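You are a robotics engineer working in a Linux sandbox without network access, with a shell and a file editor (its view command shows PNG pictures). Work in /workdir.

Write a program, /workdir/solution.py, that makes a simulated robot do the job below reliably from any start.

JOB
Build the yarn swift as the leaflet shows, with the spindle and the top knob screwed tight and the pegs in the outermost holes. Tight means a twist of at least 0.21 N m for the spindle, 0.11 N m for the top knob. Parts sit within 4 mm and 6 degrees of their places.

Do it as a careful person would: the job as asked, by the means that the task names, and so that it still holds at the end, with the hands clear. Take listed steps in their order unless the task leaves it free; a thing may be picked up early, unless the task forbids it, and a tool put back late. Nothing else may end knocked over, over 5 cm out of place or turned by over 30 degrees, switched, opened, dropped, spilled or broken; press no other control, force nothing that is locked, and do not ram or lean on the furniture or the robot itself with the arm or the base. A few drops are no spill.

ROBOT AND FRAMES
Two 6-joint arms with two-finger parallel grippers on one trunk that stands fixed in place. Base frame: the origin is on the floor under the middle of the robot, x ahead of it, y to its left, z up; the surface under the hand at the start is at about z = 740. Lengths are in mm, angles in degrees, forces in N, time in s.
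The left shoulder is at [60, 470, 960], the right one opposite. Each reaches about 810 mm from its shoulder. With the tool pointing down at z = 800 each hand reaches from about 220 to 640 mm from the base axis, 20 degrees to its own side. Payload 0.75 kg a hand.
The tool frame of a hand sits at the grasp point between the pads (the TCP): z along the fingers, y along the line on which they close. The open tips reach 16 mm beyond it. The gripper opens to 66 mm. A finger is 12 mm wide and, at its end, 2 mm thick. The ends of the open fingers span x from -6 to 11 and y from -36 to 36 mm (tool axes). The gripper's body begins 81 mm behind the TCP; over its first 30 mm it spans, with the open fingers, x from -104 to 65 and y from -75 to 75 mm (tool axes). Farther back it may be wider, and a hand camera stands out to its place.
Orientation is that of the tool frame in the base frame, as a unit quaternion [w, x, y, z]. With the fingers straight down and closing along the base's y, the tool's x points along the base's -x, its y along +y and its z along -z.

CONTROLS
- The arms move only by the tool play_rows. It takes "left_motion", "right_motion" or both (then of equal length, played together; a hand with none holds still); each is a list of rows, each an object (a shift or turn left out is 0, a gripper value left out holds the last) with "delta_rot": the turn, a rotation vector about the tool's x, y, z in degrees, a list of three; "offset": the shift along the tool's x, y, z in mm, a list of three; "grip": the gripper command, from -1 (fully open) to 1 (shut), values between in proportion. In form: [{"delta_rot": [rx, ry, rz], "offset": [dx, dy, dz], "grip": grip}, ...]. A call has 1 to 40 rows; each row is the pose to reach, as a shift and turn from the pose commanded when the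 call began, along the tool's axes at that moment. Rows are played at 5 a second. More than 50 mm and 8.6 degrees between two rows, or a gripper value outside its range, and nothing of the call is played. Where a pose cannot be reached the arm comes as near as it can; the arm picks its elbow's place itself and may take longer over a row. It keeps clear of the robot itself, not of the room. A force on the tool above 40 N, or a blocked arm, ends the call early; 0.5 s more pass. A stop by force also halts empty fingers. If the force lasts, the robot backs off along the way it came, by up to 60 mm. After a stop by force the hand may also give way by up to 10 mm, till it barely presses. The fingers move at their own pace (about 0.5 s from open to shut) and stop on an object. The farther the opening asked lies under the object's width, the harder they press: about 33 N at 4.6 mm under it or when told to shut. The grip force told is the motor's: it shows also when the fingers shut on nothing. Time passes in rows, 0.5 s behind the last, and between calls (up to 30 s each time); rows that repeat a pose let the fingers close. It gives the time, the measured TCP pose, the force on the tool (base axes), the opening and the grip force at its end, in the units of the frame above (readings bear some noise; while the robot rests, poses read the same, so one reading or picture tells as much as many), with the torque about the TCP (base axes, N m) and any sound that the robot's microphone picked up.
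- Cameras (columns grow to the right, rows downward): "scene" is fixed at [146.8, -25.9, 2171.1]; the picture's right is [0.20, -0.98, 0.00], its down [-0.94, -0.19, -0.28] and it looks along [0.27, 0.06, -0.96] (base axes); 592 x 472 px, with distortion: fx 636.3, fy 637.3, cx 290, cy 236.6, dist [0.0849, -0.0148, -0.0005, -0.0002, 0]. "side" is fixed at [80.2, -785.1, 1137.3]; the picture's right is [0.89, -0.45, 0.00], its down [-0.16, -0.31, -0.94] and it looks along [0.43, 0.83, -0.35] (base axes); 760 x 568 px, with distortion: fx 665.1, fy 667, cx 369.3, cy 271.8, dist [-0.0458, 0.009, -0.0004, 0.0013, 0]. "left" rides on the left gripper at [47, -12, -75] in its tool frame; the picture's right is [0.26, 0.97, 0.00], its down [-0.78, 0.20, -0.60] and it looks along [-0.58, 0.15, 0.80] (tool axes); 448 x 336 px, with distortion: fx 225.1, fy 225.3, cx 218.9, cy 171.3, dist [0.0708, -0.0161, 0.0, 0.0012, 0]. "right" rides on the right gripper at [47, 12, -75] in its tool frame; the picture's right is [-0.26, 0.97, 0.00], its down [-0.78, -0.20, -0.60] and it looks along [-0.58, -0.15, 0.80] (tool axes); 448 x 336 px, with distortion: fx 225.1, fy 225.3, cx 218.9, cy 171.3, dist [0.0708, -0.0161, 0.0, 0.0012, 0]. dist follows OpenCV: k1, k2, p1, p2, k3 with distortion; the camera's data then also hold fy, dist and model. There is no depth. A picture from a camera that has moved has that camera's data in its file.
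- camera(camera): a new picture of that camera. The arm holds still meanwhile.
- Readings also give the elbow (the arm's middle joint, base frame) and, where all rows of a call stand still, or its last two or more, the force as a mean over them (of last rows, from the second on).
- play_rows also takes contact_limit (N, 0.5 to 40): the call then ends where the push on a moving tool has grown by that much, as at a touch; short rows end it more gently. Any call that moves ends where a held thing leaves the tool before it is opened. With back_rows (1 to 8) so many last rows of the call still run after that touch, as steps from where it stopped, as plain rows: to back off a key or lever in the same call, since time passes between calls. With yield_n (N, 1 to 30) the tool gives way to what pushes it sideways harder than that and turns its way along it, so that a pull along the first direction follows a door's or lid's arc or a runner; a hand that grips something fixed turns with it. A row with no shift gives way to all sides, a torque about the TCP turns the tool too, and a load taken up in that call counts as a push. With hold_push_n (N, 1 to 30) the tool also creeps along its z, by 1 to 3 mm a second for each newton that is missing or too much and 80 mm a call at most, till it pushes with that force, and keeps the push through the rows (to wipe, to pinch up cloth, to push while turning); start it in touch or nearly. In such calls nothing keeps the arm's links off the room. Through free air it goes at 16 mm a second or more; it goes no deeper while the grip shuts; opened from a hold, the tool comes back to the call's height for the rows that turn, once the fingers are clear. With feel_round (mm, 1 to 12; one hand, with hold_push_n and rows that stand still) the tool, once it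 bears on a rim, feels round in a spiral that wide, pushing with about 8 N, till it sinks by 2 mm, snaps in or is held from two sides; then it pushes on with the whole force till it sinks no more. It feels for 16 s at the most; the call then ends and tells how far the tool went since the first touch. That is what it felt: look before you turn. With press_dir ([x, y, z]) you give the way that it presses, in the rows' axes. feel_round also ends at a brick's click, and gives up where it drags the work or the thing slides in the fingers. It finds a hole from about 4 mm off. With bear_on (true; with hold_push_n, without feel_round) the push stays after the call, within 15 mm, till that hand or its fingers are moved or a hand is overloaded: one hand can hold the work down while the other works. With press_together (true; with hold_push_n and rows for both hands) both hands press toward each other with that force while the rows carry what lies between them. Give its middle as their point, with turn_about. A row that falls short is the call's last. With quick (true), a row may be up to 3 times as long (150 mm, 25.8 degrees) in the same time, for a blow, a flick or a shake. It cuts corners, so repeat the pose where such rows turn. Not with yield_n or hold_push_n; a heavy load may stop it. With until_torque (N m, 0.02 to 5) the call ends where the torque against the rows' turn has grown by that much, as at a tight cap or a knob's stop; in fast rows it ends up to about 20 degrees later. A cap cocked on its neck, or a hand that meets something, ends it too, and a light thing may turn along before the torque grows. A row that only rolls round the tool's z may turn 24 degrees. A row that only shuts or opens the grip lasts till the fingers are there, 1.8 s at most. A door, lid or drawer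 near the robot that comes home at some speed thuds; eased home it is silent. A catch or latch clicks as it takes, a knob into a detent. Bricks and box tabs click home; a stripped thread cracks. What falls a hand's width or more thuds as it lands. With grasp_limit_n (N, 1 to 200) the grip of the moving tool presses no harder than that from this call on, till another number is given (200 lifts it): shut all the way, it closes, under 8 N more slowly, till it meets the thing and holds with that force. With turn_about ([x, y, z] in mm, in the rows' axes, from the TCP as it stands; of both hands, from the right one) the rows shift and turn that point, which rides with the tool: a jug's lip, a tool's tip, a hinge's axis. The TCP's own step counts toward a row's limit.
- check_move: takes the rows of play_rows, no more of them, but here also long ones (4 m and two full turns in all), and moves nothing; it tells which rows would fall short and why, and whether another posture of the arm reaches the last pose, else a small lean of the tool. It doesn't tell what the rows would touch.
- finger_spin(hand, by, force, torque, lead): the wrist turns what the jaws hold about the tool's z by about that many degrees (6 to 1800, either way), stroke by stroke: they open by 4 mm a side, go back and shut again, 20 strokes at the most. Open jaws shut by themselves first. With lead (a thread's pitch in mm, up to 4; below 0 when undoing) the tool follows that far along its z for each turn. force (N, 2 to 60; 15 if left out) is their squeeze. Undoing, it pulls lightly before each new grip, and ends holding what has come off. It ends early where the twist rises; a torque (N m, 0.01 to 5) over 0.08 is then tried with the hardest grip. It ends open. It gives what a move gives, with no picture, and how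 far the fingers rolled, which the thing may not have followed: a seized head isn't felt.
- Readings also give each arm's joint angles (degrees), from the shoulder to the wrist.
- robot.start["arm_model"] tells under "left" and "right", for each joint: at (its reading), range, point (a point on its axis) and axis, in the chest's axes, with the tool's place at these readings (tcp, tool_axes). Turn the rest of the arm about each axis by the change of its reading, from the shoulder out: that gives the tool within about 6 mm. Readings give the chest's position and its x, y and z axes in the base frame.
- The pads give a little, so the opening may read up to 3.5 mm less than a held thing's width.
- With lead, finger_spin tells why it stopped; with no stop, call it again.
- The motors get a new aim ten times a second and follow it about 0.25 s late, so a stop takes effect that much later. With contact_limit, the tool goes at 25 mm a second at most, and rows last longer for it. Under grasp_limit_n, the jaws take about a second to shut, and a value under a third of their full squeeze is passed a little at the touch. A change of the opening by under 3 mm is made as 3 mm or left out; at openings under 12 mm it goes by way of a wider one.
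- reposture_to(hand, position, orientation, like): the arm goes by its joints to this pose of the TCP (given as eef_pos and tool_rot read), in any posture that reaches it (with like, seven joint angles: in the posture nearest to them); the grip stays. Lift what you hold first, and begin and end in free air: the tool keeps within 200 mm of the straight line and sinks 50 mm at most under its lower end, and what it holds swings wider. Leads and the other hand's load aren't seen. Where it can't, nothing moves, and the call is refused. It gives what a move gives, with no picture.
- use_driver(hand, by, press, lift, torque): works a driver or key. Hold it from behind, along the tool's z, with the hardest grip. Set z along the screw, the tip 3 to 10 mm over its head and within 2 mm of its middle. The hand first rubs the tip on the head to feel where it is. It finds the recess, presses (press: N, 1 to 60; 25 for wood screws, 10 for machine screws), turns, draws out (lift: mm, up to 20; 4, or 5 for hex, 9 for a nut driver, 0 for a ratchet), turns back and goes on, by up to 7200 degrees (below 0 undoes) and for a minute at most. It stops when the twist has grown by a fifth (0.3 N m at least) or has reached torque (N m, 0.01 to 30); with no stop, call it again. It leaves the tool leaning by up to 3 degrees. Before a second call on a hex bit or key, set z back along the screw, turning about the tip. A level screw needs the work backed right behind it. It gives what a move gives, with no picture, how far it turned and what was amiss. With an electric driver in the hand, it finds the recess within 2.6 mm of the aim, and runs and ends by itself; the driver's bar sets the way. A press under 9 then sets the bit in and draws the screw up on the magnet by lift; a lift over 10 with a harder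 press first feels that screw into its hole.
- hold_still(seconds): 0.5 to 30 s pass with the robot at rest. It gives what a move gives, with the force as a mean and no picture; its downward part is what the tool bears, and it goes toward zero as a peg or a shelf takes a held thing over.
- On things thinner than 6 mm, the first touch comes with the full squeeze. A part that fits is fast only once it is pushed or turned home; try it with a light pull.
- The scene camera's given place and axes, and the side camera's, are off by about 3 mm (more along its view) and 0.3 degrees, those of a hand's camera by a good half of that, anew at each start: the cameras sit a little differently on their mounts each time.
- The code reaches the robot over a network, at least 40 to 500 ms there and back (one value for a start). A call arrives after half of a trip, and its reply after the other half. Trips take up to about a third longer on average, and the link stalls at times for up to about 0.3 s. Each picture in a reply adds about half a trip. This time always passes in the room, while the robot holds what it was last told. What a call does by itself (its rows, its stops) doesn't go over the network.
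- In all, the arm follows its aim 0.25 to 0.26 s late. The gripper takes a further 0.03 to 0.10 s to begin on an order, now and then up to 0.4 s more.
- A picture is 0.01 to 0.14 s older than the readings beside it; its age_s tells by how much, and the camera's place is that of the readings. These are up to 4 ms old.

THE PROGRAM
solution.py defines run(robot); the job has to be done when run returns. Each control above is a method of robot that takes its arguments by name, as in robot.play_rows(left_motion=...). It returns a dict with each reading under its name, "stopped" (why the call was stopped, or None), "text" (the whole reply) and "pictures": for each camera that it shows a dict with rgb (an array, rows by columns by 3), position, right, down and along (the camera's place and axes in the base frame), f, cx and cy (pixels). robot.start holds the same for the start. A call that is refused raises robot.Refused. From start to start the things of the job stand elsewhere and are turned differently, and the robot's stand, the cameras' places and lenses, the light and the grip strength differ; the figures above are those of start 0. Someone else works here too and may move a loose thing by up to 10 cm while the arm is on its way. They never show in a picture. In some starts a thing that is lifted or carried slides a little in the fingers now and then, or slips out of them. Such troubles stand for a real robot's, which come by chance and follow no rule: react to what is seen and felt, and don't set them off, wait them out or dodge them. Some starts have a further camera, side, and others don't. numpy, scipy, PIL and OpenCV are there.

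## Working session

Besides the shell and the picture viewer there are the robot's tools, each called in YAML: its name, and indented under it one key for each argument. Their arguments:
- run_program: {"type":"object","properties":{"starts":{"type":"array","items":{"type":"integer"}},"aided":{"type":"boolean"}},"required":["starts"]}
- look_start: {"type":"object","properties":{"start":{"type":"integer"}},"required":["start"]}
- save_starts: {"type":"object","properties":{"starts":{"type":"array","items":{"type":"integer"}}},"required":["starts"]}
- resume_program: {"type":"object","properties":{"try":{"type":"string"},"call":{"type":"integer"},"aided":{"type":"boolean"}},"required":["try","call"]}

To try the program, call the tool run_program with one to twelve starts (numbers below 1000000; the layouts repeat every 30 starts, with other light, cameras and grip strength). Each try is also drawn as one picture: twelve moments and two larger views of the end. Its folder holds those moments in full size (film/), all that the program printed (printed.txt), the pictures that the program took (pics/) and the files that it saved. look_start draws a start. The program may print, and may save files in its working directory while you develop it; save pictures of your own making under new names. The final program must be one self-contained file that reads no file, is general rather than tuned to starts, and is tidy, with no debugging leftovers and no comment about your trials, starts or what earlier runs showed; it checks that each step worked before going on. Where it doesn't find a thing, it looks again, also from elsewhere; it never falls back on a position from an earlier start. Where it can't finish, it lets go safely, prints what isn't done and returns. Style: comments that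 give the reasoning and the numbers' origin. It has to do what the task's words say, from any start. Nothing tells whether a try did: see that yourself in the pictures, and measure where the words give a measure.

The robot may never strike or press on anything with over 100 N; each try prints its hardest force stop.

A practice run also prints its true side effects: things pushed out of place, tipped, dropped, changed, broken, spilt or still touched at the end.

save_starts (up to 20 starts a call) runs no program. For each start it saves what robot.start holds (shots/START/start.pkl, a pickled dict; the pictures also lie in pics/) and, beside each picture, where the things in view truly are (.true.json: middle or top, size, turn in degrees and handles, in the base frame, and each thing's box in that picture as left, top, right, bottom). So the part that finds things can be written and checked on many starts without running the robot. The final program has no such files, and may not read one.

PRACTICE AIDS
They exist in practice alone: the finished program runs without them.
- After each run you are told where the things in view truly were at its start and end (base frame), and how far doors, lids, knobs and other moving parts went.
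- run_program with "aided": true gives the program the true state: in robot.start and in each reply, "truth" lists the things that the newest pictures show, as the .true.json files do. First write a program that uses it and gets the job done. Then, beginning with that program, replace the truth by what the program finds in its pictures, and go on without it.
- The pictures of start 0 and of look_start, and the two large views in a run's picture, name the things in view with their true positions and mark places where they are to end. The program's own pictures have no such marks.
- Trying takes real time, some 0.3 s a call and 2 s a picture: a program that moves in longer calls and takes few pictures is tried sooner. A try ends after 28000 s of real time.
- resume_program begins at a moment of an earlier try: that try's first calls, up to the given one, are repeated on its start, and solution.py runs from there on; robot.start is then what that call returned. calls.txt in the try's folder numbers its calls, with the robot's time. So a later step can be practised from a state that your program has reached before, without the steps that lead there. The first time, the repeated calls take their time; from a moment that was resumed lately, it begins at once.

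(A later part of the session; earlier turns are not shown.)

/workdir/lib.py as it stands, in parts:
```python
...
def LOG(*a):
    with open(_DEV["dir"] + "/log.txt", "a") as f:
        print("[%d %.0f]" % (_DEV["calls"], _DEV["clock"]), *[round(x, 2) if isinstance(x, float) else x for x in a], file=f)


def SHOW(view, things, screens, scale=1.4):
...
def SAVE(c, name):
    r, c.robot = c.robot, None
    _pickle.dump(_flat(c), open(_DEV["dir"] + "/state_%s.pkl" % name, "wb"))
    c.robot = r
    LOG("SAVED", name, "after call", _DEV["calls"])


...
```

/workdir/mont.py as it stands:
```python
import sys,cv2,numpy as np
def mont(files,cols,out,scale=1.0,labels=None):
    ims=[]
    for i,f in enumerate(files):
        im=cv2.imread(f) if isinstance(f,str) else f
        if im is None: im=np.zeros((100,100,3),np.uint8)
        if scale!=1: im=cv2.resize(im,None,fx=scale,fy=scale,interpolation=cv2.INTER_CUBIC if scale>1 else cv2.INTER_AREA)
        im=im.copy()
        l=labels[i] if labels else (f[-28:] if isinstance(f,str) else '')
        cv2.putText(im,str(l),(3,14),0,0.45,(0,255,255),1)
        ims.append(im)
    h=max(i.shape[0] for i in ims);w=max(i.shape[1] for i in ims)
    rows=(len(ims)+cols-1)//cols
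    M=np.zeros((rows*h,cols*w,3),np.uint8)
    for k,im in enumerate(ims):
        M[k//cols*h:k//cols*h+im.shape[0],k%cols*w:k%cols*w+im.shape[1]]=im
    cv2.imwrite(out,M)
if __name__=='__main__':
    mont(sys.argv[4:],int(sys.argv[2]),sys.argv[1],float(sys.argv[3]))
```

run_program:
  starts: [340,343,348,349,350,351,352,353,354,355,356,357]

```text
start 340: the program ran to its end; ended at 1431 s after 799 calls; force stops 0; side effects: none; picture: runs/062_start340/film.png
truly, at the start (base frame, mm): swift base bar middle [432.0, 13.0, 752.0], turned -13.0 degrees; swift foot bar middle [306.0, 372.0, 752.0], turned -88.0 degrees; spacer middle [415.0, 301.0, 750.0], turned -51.0 degrees; thick washer middle [347.0, -357.0, 744.0], turned -85.0 degrees; swift arm middle [228.0, -163.0, 749.0], turned 96.0 degrees; swift arm middle [219.0, 261.0, 749.0], turned -96.0 degrees; thick washer middle [410.0, 185.0, 744.0], turned 105.0 degrees; yarn peg middle [360.0, -139.0, 807.0], turned -104.0 degrees; yarn peg middle [348.0, -186.0, 807.0], turned -104.0 degrees; yarn peg middle [337.0, -233.0, 807.0], turned -104.0 degrees; yarn peg middle [325.0, -279.0, 807.0], turned -104.0 degrees; spindle middle [513.0, 261.0, 755.0], turned -79.0 degrees; top knob middle [342.0, 149.0, 752.0], turned -99.0 degrees; peg block middle [342.0, -209.0, 755.0], turned -104.0 degrees; steel rod middle [486.0, -428.0, 836.0], turned -90.0 degrees; cork brake ring middle [278.0, -420.0, 744.0], turned -90.0 degrees
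truly, at the end (base frame, mm): swift base bar middle [409.0, 109.0, 752.0], turned 1.0 degrees; swift foot bar middle [409.0, 109.0, 752.0], turned -88.0 degrees; spacer middle [409.0, 109.0, 796.0], turned -78.0 degrees; thick washer middle [409.0, 110.0, 836.0], turned -89.0 degrees; swift arm middle [409.0, 110.0, 823.0], turned 87.0 degrees; swift arm middle [409.0, 110.0, 823.0], turned 177.0 degrees; thick washer middle [409.0, 110.0, 810.0], turned -109.0 degrees; yarn peg middle [400.0, -71.0, 876.0], turned -93.0 degrees; yarn peg middle [228.0, 119.0, 876.0], turned 177.0 degrees; yarn peg middle [418.0, 291.0, 876.0], turned 55.0 degrees; yarn peg middle [589.0, 101.0, 876.0], turned 98.0 degrees; spindle middle [409.0, 109.0, 798.0], turned 168.0 degrees; top knob middle [409.0, 109.0, 853.0], turned -98.0 degrees; yarn guide post middle [408.0, -590.0, 808.0], turned -90.0 degrees; cork brake ring middle [278.0, -580.0, 744.0], turned -90.0 degrees; steel rod middle [486.0, -528.0, 836.0], turned -90.0 degrees
The swift is built.

start 343: the program ran to its end; ended at 1355 s after 775 calls; force stops 0; side effects: none; picture: runs/062_start343/film.png
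truly, at the start (base frame, mm): swift base bar middle [498.0, 59.0, 752.0], turned -25.0 degrees; swift foot bar middle [346.0, 313.0, 752.0], turned -86.0 degrees; spacer middle [441.0, 315.0, 750.0], turned 158.0 degrees; thick washer middle [394.0, -110.0, 744.0], turned 86.0 degrees; swift arm middle [280.0, -220.0, 749.0], turned -90.0 degrees; swift arm middle [255.0, 199.0, 749.0], turned -88.0 degrees; thick washer middle [501.0, -103.0, 744.0], turned -140.0 degrees; yarn peg middle [345.0, -227.0, 807.0], turned -81.0 degrees; yarn peg middle [353.0, -275.0, 807.0], turned -81.0 degrees; yarn peg middle [361.0, -322.0, 807.0], turned -81.0 degrees; yarn peg middle [368.0, -369.0, 807.0], turned -81.0 degrees; spindle middle [445.0, 228.0, 755.0], turned 146.0 degrees; top knob middle [674.0, 275.0, 752.0], turned -27.0 degrees; spindle block middle [468.0, 390.0, 754.0], turned -90.0 degrees; peg block middle [357.0, -298.0, 755.0], turned -81.0 degrees
truly, at the end (base frame, mm): swift base bar middle [441.0, 87.0, 752.0], turned 39.0 degrees; swift foot bar middle [441.0, 87.0, 752.0], turned -51.0 degrees; thick washer middle [440.0, 87.0, 836.0], turned -123.0 degrees; swift arm middle [440.0, 87.0, 823.0], turned 118.0 degrees; swift arm middle [440.0, 87.0, 823.0], turned -151.0 degrees; thick washer middle [440.0, 87.0, 810.0], turned -71.0 degrees; yarn peg middle [283.0, -2.0, 876.0], turned -61.0 degrees; yarn peg middle [526.0, -73.0, 876.0], turned 62.0 degrees; yarn peg middle [354.0, 246.0, 876.0], turned 119.0 degrees; yarn peg middle [598.0, 176.0, 876.0], turned 132.0 degrees; top knob middle [441.0, 87.0, 853.0], turned -49.0 degrees; cork brake ring middle [328.0, -680.0, 744.0], turned -90.0 degrees; cork brake ring middle [358.0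, -600.0, 744.0], turned -90.0 degrees; yarn guide post middle [458.0, -690.0, 808.0], turned -90.0 degrees; cork brake ring middle [328.0, -520.0, 744.0], turned -90.0 degrees; steel rod middle [536.0, -628.0, 836.0], turned -90.0 degrees
The swift is built.

start 348: the program ran to its end; ended at 1267 s after 716 calls; force stops 0; side effects: none; picture: runs/062_start348/film.png
truly, at the start (base frame, mm): swift base bar middle [566.0, -97.0, 752.0], turned -102.0 degrees; swift foot bar middle [388.0, 284.0, 752.0], turned -102.0 degrees; spacer middle [572.0, 231.0, 750.0], turned -38.0 degrees; thick washer middle [562.0, 115.0, 744.0], turned 157.0 degrees; swift arm middle [284.0, -77.0, 749.0], turned 87.0 degrees; swift arm middle [247.0, 379.0, 749.0], turned 89.0 degrees; thick washer middle [433.0, 38.0, 744.0], turned 158.0 degrees; yarn peg middle [461.0, -78.0, 807.0], turned -90.0 degrees; yarn peg middle [461.0, -126.0, 807.0], turned -90.0 degrees; yarn peg middle [461.0, -174.0, 807.0], turned -90.0 degrees; yarn peg middle [461.0, -222.0, 807.0], turned -90.0 degrees; spindle middle [600.0, 401.0, 755.0], turned -159.0 degrees; top knob middle [405.0, 104.0, 752.0], turned 107.0 degrees; peg block middle [461.0, -150.0, 755.0], turned -90.0 degrees; cork brake ring middle [328.0, -420.0, 744.0], turned -90.0 degrees; steel rod middle [536.0, -428.0, 836.0], turned -90.0 degrees
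truly, at the end (base frame, mm): swift base bar middle [465.0, 209.0, 752.0], turned -89.0 degrees; swift foot bar middle [465.0, 210.0, 752.0], turned 1.0 degrees; spacer middle [465.0, 210.0, 796.0], turned -14.0 degrees; thick washer middle [465.0, 210.0, 810.0], turned -20.0 degrees; swift arm middle [465.0, 209.0, 823.0], turned -36.0 degrees; swift arm middle [465.0, 209.0, 823.0], turned -126.0 degrees; thick washer middle [465.0, 209.0, 836.0], turned 2.0 degrees; yarn peg middle [360.0, 62.0, 876.0], turned -81.0 degrees; yarn peg middle [611.0, 102.0, 876.0], turned 9.0 degrees; yarn peg middle [570.0, 357.0, 876.0], turned 98.0 degrees; yarn peg middle [319.0, 317.0, 876.0], turned -160.0 degrees; spindle middle [465.0, 209.0, 798.0], turned -15.0 degrees; top knob middle [465.0, 209.0, 853.0], turned 81.0 degrees; cork brake ring middle [328.0, -580.0, 744.0], turned -90.0 degrees; yarn guide post middle [458.0, -590.0, 808.0], turned -90.0 degrees; cork brake ring middle [358.0, -500.0, 744.0], turned -90.0 degrees
The swift is built.

start 349: the program ran to its end; ended at 1674 s after 766 calls; force stops 0; side effects: none; picture: runs/062_start349/film.png
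truly, at the start (base frame, mm): swift base bar middle [531.0, -159.0, 752.0], turned -168.0 degrees; swift foot bar middle [351.0, 60.0, 752.0], turned 90.0 degrees; spacer middle [604.0, 319.0, 750.0], turned 8.0 degrees; thick washer middle [708.0, -255.0, 744.0], turned -89.0 degrees; swift arm middle [266.0, -265.0, 749.0], turned 96.0 degrees; swift arm middle [262.0, 204.0, 749.0], turned 82.0 degrees; thick washer middle [535.0, 29.0, 744.0], turned 12.0 degrees; yarn peg middle [424.0, -261.0, 807.0], turned -69.0 degrees; yarn peg middle [441.0, -306.0, 807.0], turned -69.0 degrees; yarn peg middle [459.0, -350.0, 807.0], turned -69.0 degrees; yarn peg middle [476.0, -395.0, 807.0], turned -69.0 degrees; spindle middle [509.0, 265.0, 755.0], turned -101.0 degrees; top knob middle [569.0, 181.0, 752.0], turned 23.0 degrees; peg block middle [450.0, -328.0, 755.0], turned -69.0 degrees; steel rod middle [536.0, -528.0, 836.0], turned -90.0 degrees; cork brake ring middle [328.0, -520.0, 744.0], turned -90.0 degrees
truly, at the end (base frame, mm): swift base bar middle [446.0, 113.0, 752.0], turned -92.0 degrees; swift foot bar middle [446.0, 113.0, 752.0], turned 179.0 degrees; spacer middle [446.0, 112.0, 796.0], turned -70.0 degrees; thick washer middle [446.0, 112.0, 836.0], turned -140.0 degrees; swift arm middle [447.0, 113.0, 823.0], turned 128.0 degrees; swift arm middle [446.0, 113.0, 823.0], turned 39.0 degrees; thick washer middle [446.0, 112.0, 810.0], turned -69.0 degrees; yarn peg middle [305.0, -1.0, 876.0], turned -36.0 degrees; yarn peg middle [557.0, -31.0, 876.0], turned 68.0 degrees; yarn peg middle [588.0, 226.0, 876.0], turned 160.0 degrees; yarn peg middle [336.0, 256.0, 876.0], turned -141.0 degrees; spindle middle [446.0, 113.0, 798.0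], turned 11.0 degrees; top knob middle [446.0, 113.0, 853.0], turned -11.0 degrees; cork brake ring middle [328.0, -680.0, 744.0], turned -90.0 degrees; cork brake ring middle [358.0, -600.0, 744.0], turned -90.0 degrees; yarn guide post middle [458.0, -690.0, 808.0], turned -90.0 degrees
The swift is built.

start 350: the program ran to its end; ended at 1338 s after 729 calls; force stops 0; side effects: none; picture: runs/062_start350/film.png
truly, at the start (base frame, mm): swift base bar middle [598.0, 135.0, 752.0], turned -55.0 degrees; swift foot bar middle [419.0, 403.0, 752.0], turned -85.0 degrees; spacer middle [781.0, 437.0, 750.0], turned -116.0 degrees; thick washer middle [543.0, -58.0, 744.0], turned -123.0 degrees; swift arm middle [313.0, -95.0, 749.0], turned -95.0 degrees; swift arm middle [329.0, 422.0, 749.0], turned -91.0 degrees; thick washer middle [456.0, 188.0, 744.0], turned 76.0 degrees; yarn peg middle [403.0, -39.0, 807.0], turned -81.0 degrees; yarn peg middle [410.0, -86.0, 807.0], turned -81.0 degrees; yarn peg middle [418.0, -133.0, 807.0], turned -81.0 degrees; yarn peg middle [425.0, -181.0, 807.0], turned -81.0 degrees; spindle middle [556.0, 380.0, 755.0], turned 153.0 degrees; top knob middle [466.0, 105.0, 752.0], turned -152.0 degrees; peg block middle [414.0, -110.0, 755.0], turned -81.0 degrees; cork brake ring middle [378.0, -370.0, 744.0], turned -90.0 degrees; steel rod middle [586.0, -378.0, 836.0], turned -90.0 degrees
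truly, at the end (base frame, mm): swift base bar middle [495.0, 186.0, 752.0], turned 19.0 degrees; swift foot bar middle [495.0, 186.0, 752.0], turned -70.0 degrees; spacer middle [495.0, 185.0, 796.0], turned 122.0 degrees; thick washer middle [494.0, 186.0, 836.0], turned 22.0 degrees; swift arm middle [495.0, 186.0, 823.0], turned 144.0 degrees; swift arm middle [495.0, 186.0, 823.0], turned 55.0 degrees; thick washer middle [495.0, 186.0, 810.0], turned -122.0 degrees; yarn peg middle [348.0, 292.0, 876.0], turned -64.0 degrees; yarn peg middle [390.0, 39.0, 876.0], turned -81.0 degrees; yarn peg middle [641.0, 79.0, 876.0], turned 8.0 degrees; yarn peg middle [599.0, 334.0, 876.0], turned 113.0 degrees; spindle middle [495.0, 186.0, 798.0], turned 5.0 degrees; top knob middle [495.0, 186.0, 853.0], turned -132.0 degrees; cork brake ring middle [378.0, -530.0, 744.0], turned -90.0 degrees; yarn guide post middle [508.0, -540.0, 808.0], turned -90.0 degrees; cork brake ring middle [408.0, -450.0, 744.0], turned -90.0 degrees
The swift is built.

start 351: the program ran to its end; ended at 1879 s after 862 calls; force stops 0; side effects: none; picture: runs/062_start351/film.png
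truly, at the start (base frame, mm): swift base bar middle [484.0, 14.0, 752.0], turned -176.0 degrees; swift foot bar middle [357.0, 198.0, 752.0], turned -90.0 degrees; spacer middle [344.0, 383.0, 750.0], turned 93.0 degrees; thick washer middle [518.0, -158.0, 744.0], turned 39.0 degrees; swift arm middle [289.0, -262.0, 749.0], turned 95.0 degrees; swift arm middle [281.0, 216.0, 749.0], turned -90.0 degrees; thick washer middle [516.0, 309.0, 744.0], turned 89.0 degrees; yarn peg middle [445.0, -210.0, 807.0], turned -115.0 degrees; yarn peg middle [425.0, -253.0, 807.0], turned -115.0 degrees; yarn peg middle [405.0, -297.0, 807.0], turned -115.0 degrees; yarn peg middle [385.0, -341.0, 807.0], turned -115.0 degrees; spindle middle [507.0, 165.0, 755.0], turned 137.0 degrees; top knob middle [584.0, 256.0, 752.0], turned -75.0 degrees; spindle block middle [468.0, 390.0, 754.0], turned -90.0 degrees; peg block middle [415.0, -275.0, 755.0], turned -115.0 degrees
truly, at the end (base frame, mm): swift base bar middle [460.0, 130.0, 752.0], turned 89.0 degrees; swift foot bar middle [460.0, 130.0, 752.0], turned -1.0 degrees; thick washer middle [460.0, 130.0, 836.0], turned -92.0 degrees; swift arm middle [460.0, 130.0, 823.0], turned -40.0 degrees; swift arm middle [460.0, 130.0, 823.0], turned -130.0 degrees; yarn peg middle [375.0, 32.0, 840.0], turned -44.0 degrees; yarn peg middle [598.0, 13.0, 876.0], turned 6.0 degrees; yarn peg middle [577.0, 268.0, 876.0], turned 106.0 degrees; yarn peg middle [322.0, 247.0, 876.0], turned 151.0 degrees; top knob middle [460.0, 130.0, 853.0], turned -102.0 degrees; cork brake ring middle [328.0, -680.0, 744.0], turned -90.0 degrees; cork brake ring middle [358.0, -600.0, 744.0], turned -90.0 degrees; yarn guide post middle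 [458.0, -690.0, 808.0], turned -90.0 degrees; cork brake ring middle [328.0, -520.0, 744.0], turned -90.0 degrees; steel rod middle [536.0, -628.0, 836.0], turned -90.0 degrees; steel rod middle [536.0, -578.0, 836.0], turned -90.0 degrees
Stopped because the peg is not as it was. Not done: fit the peg.

start 352: the program ran to its end; ended at 1496 s after 865 calls; force stops 0; side effects: none; picture: runs/062_start352/film.png
truly, at the start (base frame, mm): swift base bar middle [551.0, 21.0, 752.0], turned 9.0 degrees; swift foot bar middle [503.0, 232.0, 752.0], turned -170.0 degrees; spacer middle [628.0, 319.0, 750.0], turned -20.0 degrees; thick washer middle [599.0, -95.0, 744.0], turned -171.0 degrees; swift arm middle [355.0, -138.0, 749.0], turned -89.0 degrees; swift arm middle [312.0, 292.0, 749.0], turned -89.0 degrees; thick washer middle [434.0, -119.0, 744.0], turned 169.0 degrees; yarn peg middle [546.0, -163.0, 807.0], turned -88.0 degrees; yarn peg middle [548.0, -211.0, 807.0], turned -88.0 degrees; yarn peg middle [549.0, -259.0, 807.0], turned -88.0 degrees; yarn peg middle [551.0, -307.0, 807.0], turned -88.0 degrees; spindle middle [539.0, 495.0, 755.0], turned 165.0 degrees; top knob middle [467.0, 355.0, 752.0], turned 17.0 degrees; cork brake ring middle [378.0, -630.0, 744.0], turned -90.0 degrees; yarn guide post middle [508.0, -640.0, 808.0], turned -90.0 degrees; cork brake ring middle [408.0, -550.0, 744.0], turned -90.0 degrees
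truly, at the end (base frame, mm): swift base bar middle [506.0, 137.0, 752.0], turned 3.0 degrees; swift foot bar middle [506.0, 137.0, 752.0], turned 93.0 degrees; spacer middle [506.0, 137.0, 796.0], turned -18.0 degrees; thick washer middle [506.0, 137.0, 810.0], turned -81.0 degrees; swift arm middle [506.0, 137.0, 823.0], turned 74.0 degrees; swift arm middle [506.0, 137.0, 823.0], turned 163.0 degrees; thick washer middle [506.0, 137.0, 836.0], turned -37.0 degrees; yarn peg middle [454.0, -37.0, 876.0], turned -75.0 degrees; yarn peg middle [332.0, 191.0, 876.0], turned -121.0 degrees; yarn peg middle [557.0, 312.0, 876.0], turned 152.0 degrees; yarn peg middle [678.0, 83.0, 876.0], turned 84.0 degrees; spindle middle [506.0, 137.0, 798.0], turned -9.0 degrees; top knob middle [506.0, 137.0, 853.0], turned -19.0 degrees; cork brake ring middle [378.0, -630.0, 744.0], turned -90.0 degrees; cork brake ring middle [408.0, -550.0, 744.0], turned -90.0 degrees; yarn guide post middle [508.0, -640.0, 808.0], turned -90.0 degrees
The swift is built.

start 353: the program ran to its end; ended at 1217 s after 680 calls; force stops 0; side effects: none; picture: runs/062_start353/film.png
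truly, at the start (base frame, mm): swift base bar middle [442.0, 4.0, 752.0], turned -14.0 degrees; swift foot bar middle [393.0, 302.0, 752.0], turned -83.0 degrees; spacer middle [486.0, 158.0, 750.0], turned 98.0 degrees; thick washer middle [543.0, -238.0, 744.0], turned 42.0 degrees; swift arm middle [249.0, -151.0, 749.0], turned -89.0 degrees; swift arm middle [291.0, 308.0, 749.0], turned -88.0 degrees; thick washer middle [510.0, 398.0, 744.0], turned -143.0 degrees; yarn peg middle [437.0, -147.0, 807.0], turned -103.0 degrees; yarn peg middle [426.0, -194.0, 807.0], turned -103.0 degrees; yarn peg middle [415.0, -241.0, 807.0], turned -103.0 degrees; yarn peg middle [404.0, -287.0, 807.0], turned -103.0 degrees; spindle middle [365.0, 576.0, 755.0], turned -29.0 degrees; top knob middle [555.0, 166.0, 752.0], turned 100.0 degrees; peg block middle [420.0, -217.0, 755.0], turned -103.0 degrees; cork brake ring middle [328.0, -420.0, 744.0], turned -90.0 degrees; steel rod middle [536.0, -428.0, 836.0], turned -90.0 degrees
truly, at the end (base frame, mm): swift base bar middle [414.0, 80.0, 752.0], turned 9.0 degrees; swift foot bar middle [413.0, 80.0, 752.0], turned -81.0 degrees; spacer middle [414.0, 81.0, 796.0], turned 105.0 degrees; thick washer middle [413.0, 80.0, 810.0], turned -126.0 degrees; swift arm middle [413.0, 80.0, 823.0], turned 94.0 degrees; swift arm middle [413.0, 80.0, 823.0], turned -177.0 degrees; thick washer middle [413.0, 80.0, 836.0], turned -18.0 degrees; yarn peg middle [425.0, -100.0, 876.0], turned -101.0 degrees; yarn peg middle [232.0, 71.0, 876.0], turned -178.0 degrees; yarn peg middle [594.0, 89.0, 876.0], turned 127.0 degrees; yarn peg middle [401.0, 261.0, 876.0], turned 93.0 degrees; spindle middle [414.0, 80.0, 798.0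], turned 20.0 degrees; top knob middle [414.0, 80.0, 853.0], turned 113.0 degrees; cork brake ring middle [328.0, -580.0, 744.0], turned -90.0 degrees; yarn guide post middle [458.0, -590.0, 808.0], turned -90.0 degrees; cork brake ring middle [358.0, -500.0, 744.0], turned -90.0 degrees
The swift is built.

start 354: the program ran to its end; ended at 2014 s after 1185 calls; force stops 0; side effects: none; picture: runs/062_start354/film.png
truly, at the start (base frame, mm): swift base bar middle [504.0, 113.0, 752.0], turned -88.0 degrees; swift foot bar middle [626.0, 356.0, 752.0], turned 0.0 degrees; spacer middle [562.0, 154.0, 750.0], turned 14.0 degrees; thick washer middle [625.0, -124.0, 744.0], turned 171.0 degrees; swift arm middle [400.0, -112.0, 749.0], turned -91.0 degrees; swift arm middle [297.0, 294.0, 749.0], turned 85.0 degrees; thick washer middle [444.0, 353.0, 744.0], turned -154.0 degrees; yarn peg middle [552.0, -102.0, 807.0], turned -111.0 degrees; yarn peg middle [535.0, -147.0, 807.0], turned -111.0 degrees; yarn peg middle [518.0, -191.0, 807.0], turned -111.0 degrees; yarn peg middle [501.0, -236.0, 807.0], turned -111.0 degrees; spindle middle [622.0, 226.0, 755.0], turned 92.0 degrees; top knob middle [433.0, 299.0, 752.0], turned -3.0 degrees; peg block middle [526.0, -169.0, 755.0], turned -111.0 degrees
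truly, at the end (base frame, mm): swift base bar middle [423.0, 201.0, 752.0], turned -53.0 degrees; swift foot bar middle [423.0, 201.0, 752.0], turned 37.0 degrees; spacer middle [423.0, 201.0, 796.0], turned 23.0 degrees; thick washer middle [422.0, 201.0, 836.0], turned -128.0 degrees; swift arm middle [422.0, 202.0, 823.0], turned -5.0 degrees; swift arm middle [422.0, 202.0, 823.0], turned -95.0 degrees; thick washer middle [423.0, 201.0, 810.0], turned 5.0 degrees; yarn peg middle [406.0, 21.0, 876.0], turned 113.0 degrees; yarn peg middle [242.0, 218.0, 876.0], turned 179.0 degrees; yarn peg middle [438.0, 382.0, 876.0], turned 91.0 degrees; yarn peg middle [603.0, 185.0, 876.0], turned 87.0 degrees; spindle middle [423.0, 201.0, 798.0], turned 1.0 degrees; top knob middle [423.0, 201.0, 853.0], turned 86.0 degrees; cork brake ring middle [378.0, -580.0, 744.0], turned -90.0 degrees; yarn guide post middle [508.0, -590.0, 808.0], turned -90.0 degrees; cork brake ring middle [408.0, -500.0, 744.0], turned -90.0 degrees
The swift is built.

start 355: the program ran to its end; ended at 1474 s after 849 calls; force stops 0; side effects: none; picture: runs/062_start355/film.png
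truly, at the start (base frame, mm): swift base bar middle [471.0, 91.0, 752.0], turned -13.0 degrees; swift foot bar middle [303.0, 326.0, 752.0], turned -91.0 degrees; spacer middle [473.0, 188.0, 750.0], turned 68.0 degrees; thick washer middle [434.0, -29.0, 744.0], turned 135.0 degrees; swift arm middle [215.0, -205.0, 749.0], turned -88.0 degrees; swift arm middle [227.0, 249.0, 749.0], turned -94.0 degrees; thick washer middle [619.0, 201.0, 744.0], turned 61.0 degrees; yarn peg middle [356.0, -193.0, 807.0], turned -101.0 degrees; yarn peg middle [347.0, -240.0, 807.0], turned -101.0 degrees; yarn peg middle [339.0, -287.0, 807.0], turned -101.0 degrees; yarn peg middle [330.0, -335.0, 807.0], turned -101.0 degrees; spindle middle [466.0, 291.0, 755.0], turned -53.0 degrees; top knob middle [561.0, 376.0, 752.0], turned 19.0 degrees; peg block middle [343.0, -264.0, 755.0], turned -101.0 degrees; spindle block middle [418.0, 440.0, 754.0], turned -90.0 degrees; steel rod middle [486.0, -478.0, 836.0], turned -90.0 degrees
truly, at the end (base frame, mm): swift base bar middle [425.0, 128.0, 752.0], turned 27.0 degrees; swift foot bar middle [425.0, 127.0, 752.0], turned -63.0 degrees; spacer middle [425.0, 128.0, 796.0], turned 43.0 degrees; thick washer middle [425.0, 128.0, 810.0], turned -32.0 degrees; swift arm middle [426.0, 128.0, 823.0], turned -45.0 degrees; swift arm middle [426.0, 128.0, 823.0], turned -135.0 degrees; thick washer middle [426.0, 128.0, 836.0], turned -72.0 degrees; yarn peg middle [299.0, -1.0, 876.0], turned -89.0 degrees; yarn peg middle [555.0, 1.0, 876.0], turned 15.0 degrees; yarn peg middle [553.0, 256.0, 876.0], turned 124.0 degrees; yarn peg middle [297.0, 255.0, 876.0], turned -178.0 degrees; spindle middle [425.0, 128.0, 798.0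], turned 9.0 degrees; top knob middle [425.0, 128.0, 853.0], turned -29.0 degrees; yarn guide post middle [408.0, -640.0, 808.0], turned -90.0 degrees; cork brake ring middle [278.0, -630.0, 744.0], turned -90.0 degrees; steel rod middle [486.0, -578.0, 836.0], turned -90.0 degrees
The swift is built.

start 356: the program ran to its end; ended at 1655 s after 866 calls; force stops 0; side effects: none; picture: runs/062_start356/film.png
truly, at the start (base frame, mm): swift base bar middle [388.0, -6.0, 752.0], turned -72.0 degrees; swift foot bar middle [364.0, 279.0, 752.0], turned 94.0 degrees; spacer middle [580.0, 150.0, 750.0], turned -5.0 degrees; thick washer middle [453.0, -186.0, 744.0], turned -54.0 degrees; swift arm middle [267.0, -253.0, 749.0], turned -91.0 degrees; swift arm middle [262.0, 208.0, 749.0], turned 95.0 degrees; thick washer middle [569.0, -16.0, 744.0], turned -121.0 degrees; yarn peg middle [400.0, -279.0, 807.0], turned -69.0 degrees; yarn peg middle [417.0, -324.0, 807.0], turned -69.0 degrees; yarn peg middle [434.0, -368.0, 807.0], turned -69.0 degrees; yarn peg middle [452.0, -413.0, 807.0], turned -69.0 degrees; spindle middle [534.0, 296.0, 755.0], turned -134.0 degrees; top knob middle [522.0, 94.0, 752.0], turned 165.0 degrees; peg block middle [426.0, -346.0, 755.0], turned -69.0 degrees; steel rod middle [536.0, -528.0, 836.0], turned -90.0 degrees; cork brake ring middle [328.0, -520.0, 744.0], turned -90.0 degrees
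truly, at the end (base frame, mm): swift base bar middle [444.0, 132.0, 752.0], turned 41.0 degrees; swift foot bar middle [444.0, 132.0, 752.0], turned 131.0 degrees; spacer middle [445.0, 132.0, 796.0], turned -30.0 degrees; thick washer middle [444.0, 133.0, 836.0], turned -78.0 degrees; swift arm middle [444.0, 133.0, 823.0], turned 67.0 degrees; swift arm middle [444.0, 133.0, 823.0], turned 156.0 degrees; thick washer middle [444.0, 132.0, 810.0], turned 153.0 degrees; yarn peg middle [373.0, -34.0, 876.0], turned -54.0 degrees; yarn peg middle [277.0, 211.0, 876.0], turned -125.0 degrees; yarn peg middle [515.0, 299.0, 876.0], turned 142.0 degrees; yarn peg middle [609.0, 59.0, 876.0], turned 100.0 degrees; spindle middle [444.0, 132.0, 798.0], turned 10.0 degrees; top knob middle [444.0, 132.0, 853.0], turned 167.0 degrees; cork brake ring middle [328.0, -680.0, 744.0], turned -90.0 degrees; yarn guide post middle [458.0, -690.0, 808.0], turned -90.0 degrees; cork brake ring middle [358.0, -600.0, 744.0], turned -90.0 degrees
The swift is built.

start 357: the program ran to its end; ended at 1299 s after 674 calls; force stops 0; side effects: none; picture: runs/062_start357/film.png
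truly, at the start (base frame, mm): swift base bar middle [442.0, 87.0, 752.0], turned -86.0 degrees; swift foot bar middle [357.0, 368.0, 752.0], turned -95.0 degrees; spacer middle [485.0, 322.0, 750.0], turned -157.0 degrees; thick washer middle [557.0, -84.0, 744.0], turned 28.0 degrees; swift arm middle [324.0, -124.0, 749.0], turned 95.0 degrees; swift arm middle [269.0, 307.0, 749.0], turned -84.0 degrees; thick washer middle [564.0, 96.0, 744.0], turned -88.0 degrees; yarn peg middle [417.0, -104.0, 807.0], turned -69.0 degrees; yarn peg middle [435.0, -149.0, 807.0], turned -69.0 degrees; yarn peg middle [452.0, -194.0, 807.0], turned -69.0 degrees; yarn peg middle [469.0, -238.0, 807.0], turned -69.0 degrees; spindle middle [568.0, 168.0, 755.0], turned 30.0 degrees; top knob middle [376.0, 132.0, 752.0], turned 172.0 degrees; peg block middle [443.0, -171.0, 755.0], turned -69.0 degrees; spindle block middle [468.0, 490.0, 754.0], turned -90.0 degrees; cork brake ring middle [328.0, -420.0, 744.0], turned -90.0 degrees
truly, at the end (base frame, mm): swift base bar middle [440.0, 236.0, 752.0], turned -93.0 degrees; swift foot bar middle [440.0, 236.0, 752.0], turned -2.0 degrees; spacer middle [440.0, 236.0, 796.0], turned 177.0 degrees; thick washer middle [440.0, 236.0, 836.0], turned 156.0 degrees; swift arm middle [440.0, 236.0, 823.0], turned 155.0 degrees; swift arm middle [440.0, 236.0, 823.0], turned 64.0 degrees; thick washer middle [440.0, 235.0, 810.0], turned -70.0 degrees; yarn peg middle [361.0, 73.0, 876.0], turned -56.0 degrees; yarn peg middle [275.0, 312.0, 876.0], turned -124.0 degrees; yarn peg middle [519.0, 399.0, 876.0], turned 145.0 degrees; yarn peg middle [604.0, 160.0, 876.0], turned 52.0 degrees; spindle middle [440.0, 236.0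, 798.0], turned 165.0 degrees; top knob middle [440.0, 236.0, 853.0], turned 140.0 degrees; cork brake ring middle [328.0, -580.0, 744.0], turned -90.0 degrees; yarn guide post middle [458.0, -590.0, 808.0], turned -90.0 degrees; cork brake ring middle [358.0, -500.0, 744.0], turned -90.0 degrees
The swift is built.
```

View /workdir/runs/062_start351/film.png

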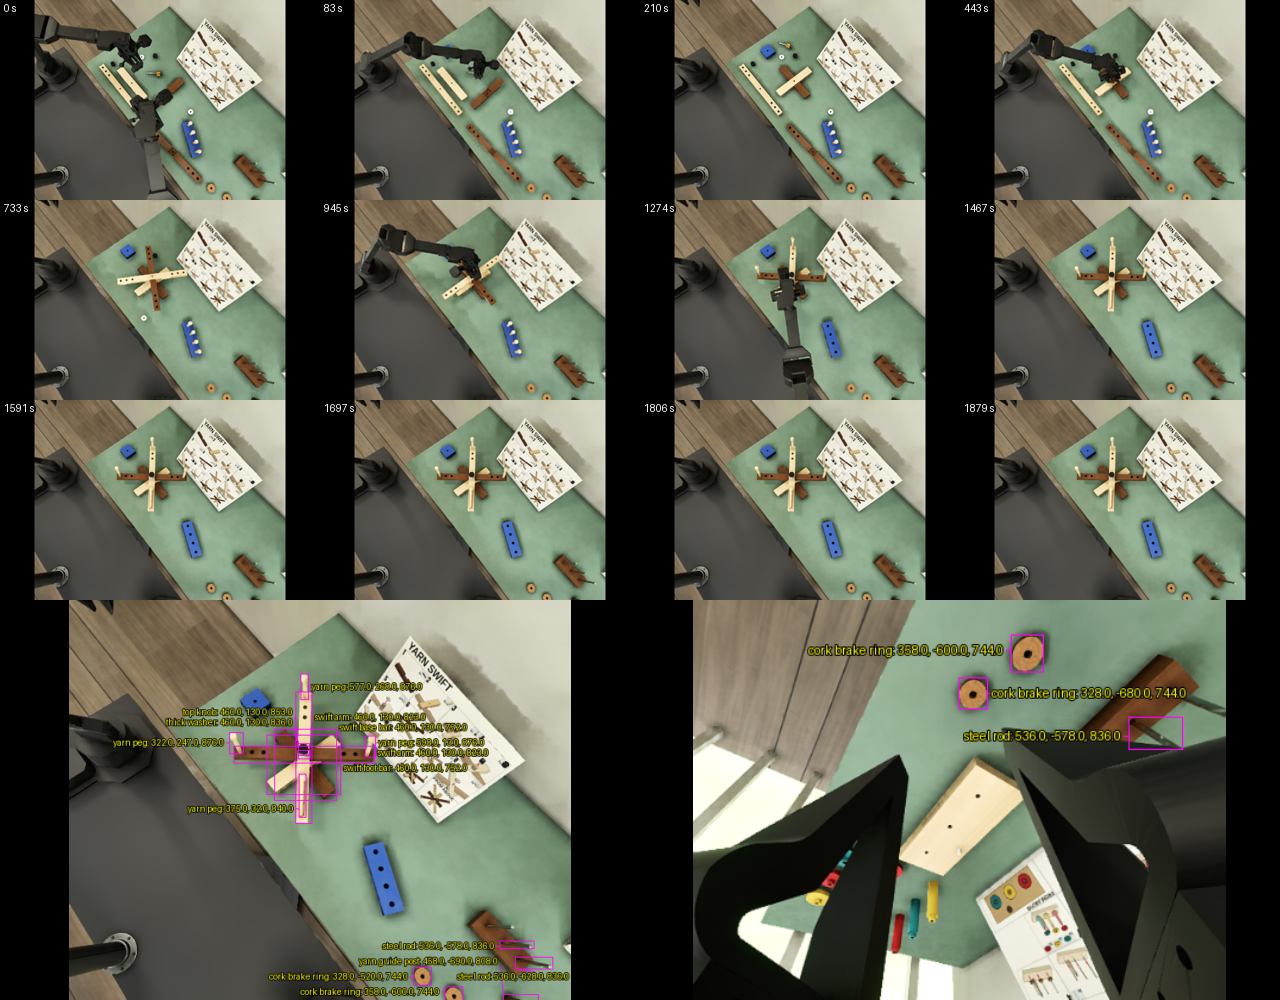

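View /workdir/runs/062_start354/film.png

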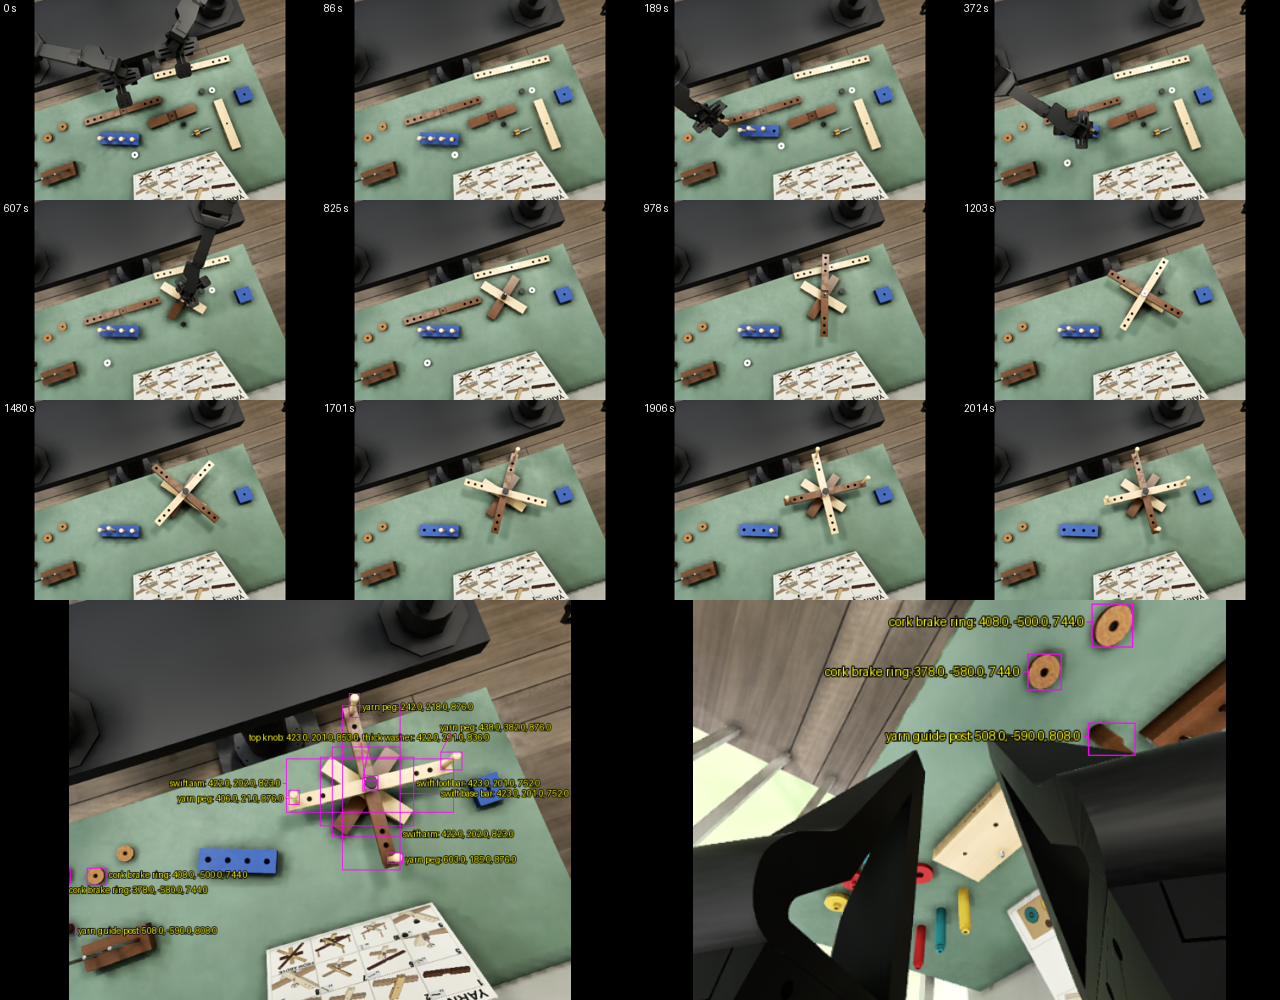

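```bash
cd /workdir && cmp solution.py final_v6.py && cmp solution.py runs/062_start357/solution.py && echo "same file as was run"; grep -c "LOG(\|SHOW(\|SAVE(\|_DEV\|pickle\|open(" solution.py; cat runs/062_start351/printed.txt; ls runs/062_start351/pics | grep png | tail -48 | tr '\n' ' '; cd runs/062_start351/pics; python3 /workdir/mont.py /workdir/m351.png 8 0.42 $(ls *.png | tail -48)
```

```text
same file as was run
0
Stopped because the peg is not as it was. Not done: fit the peg.
802_scene.png 803_side.png 805_left.png 807_left.png 809_left.png 811_scene.png 813_left.png 818_scene.png 819_side.png 821_left.png 823_left.png 825_left.png 827_scene.png 829_left.png 834_scene.png 835_side.png 837_left.png 839_left.png 841_left.png 843_scene.png 845_left.png 850_scene.png 851_side.png 853_left.png 855_left.png 857_left.png 859_scene.png 861_left.png 866_scene.png 867_side.png 869_left.png 871_left.png 873_left.png 875_scene.png 877_left.png 882_scene.png 883_side.png 885_left.png 887_left.png 889_scene.png 891_right.png 896_scene.png 897_side.png 899_left.png 901_left.png 903_left.png 905_scene.png 907_left.png 
```

View /workdir/m351.png

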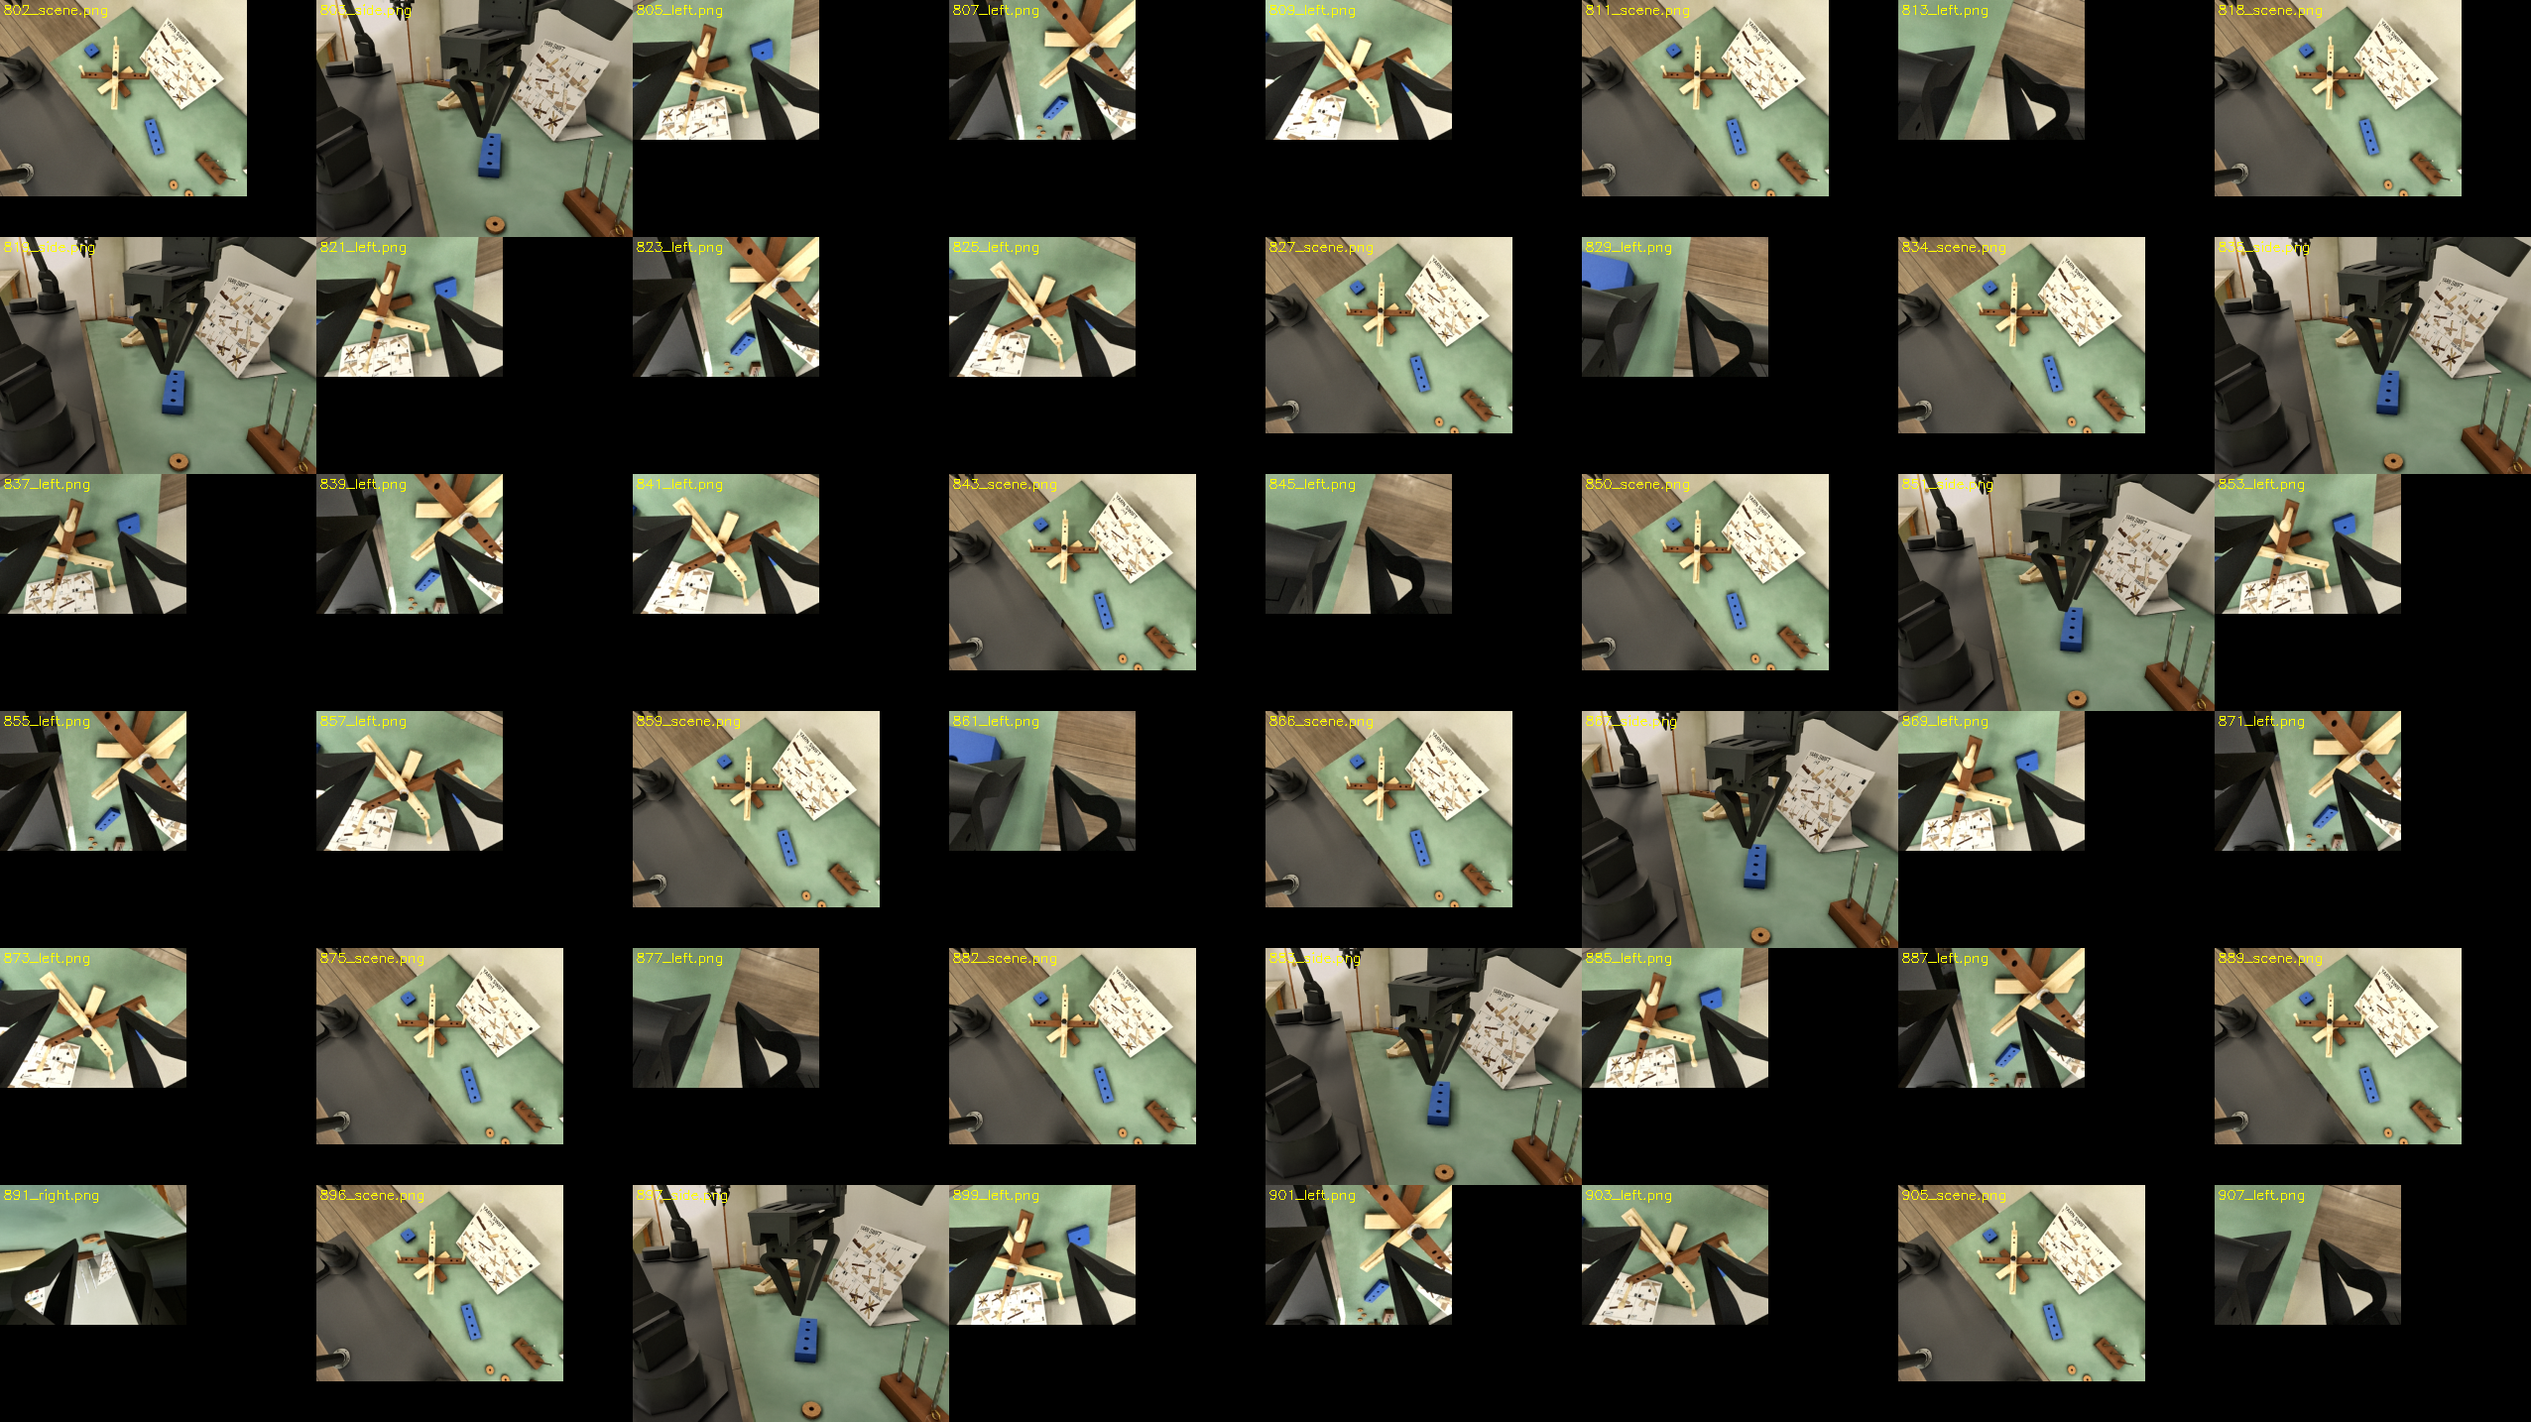

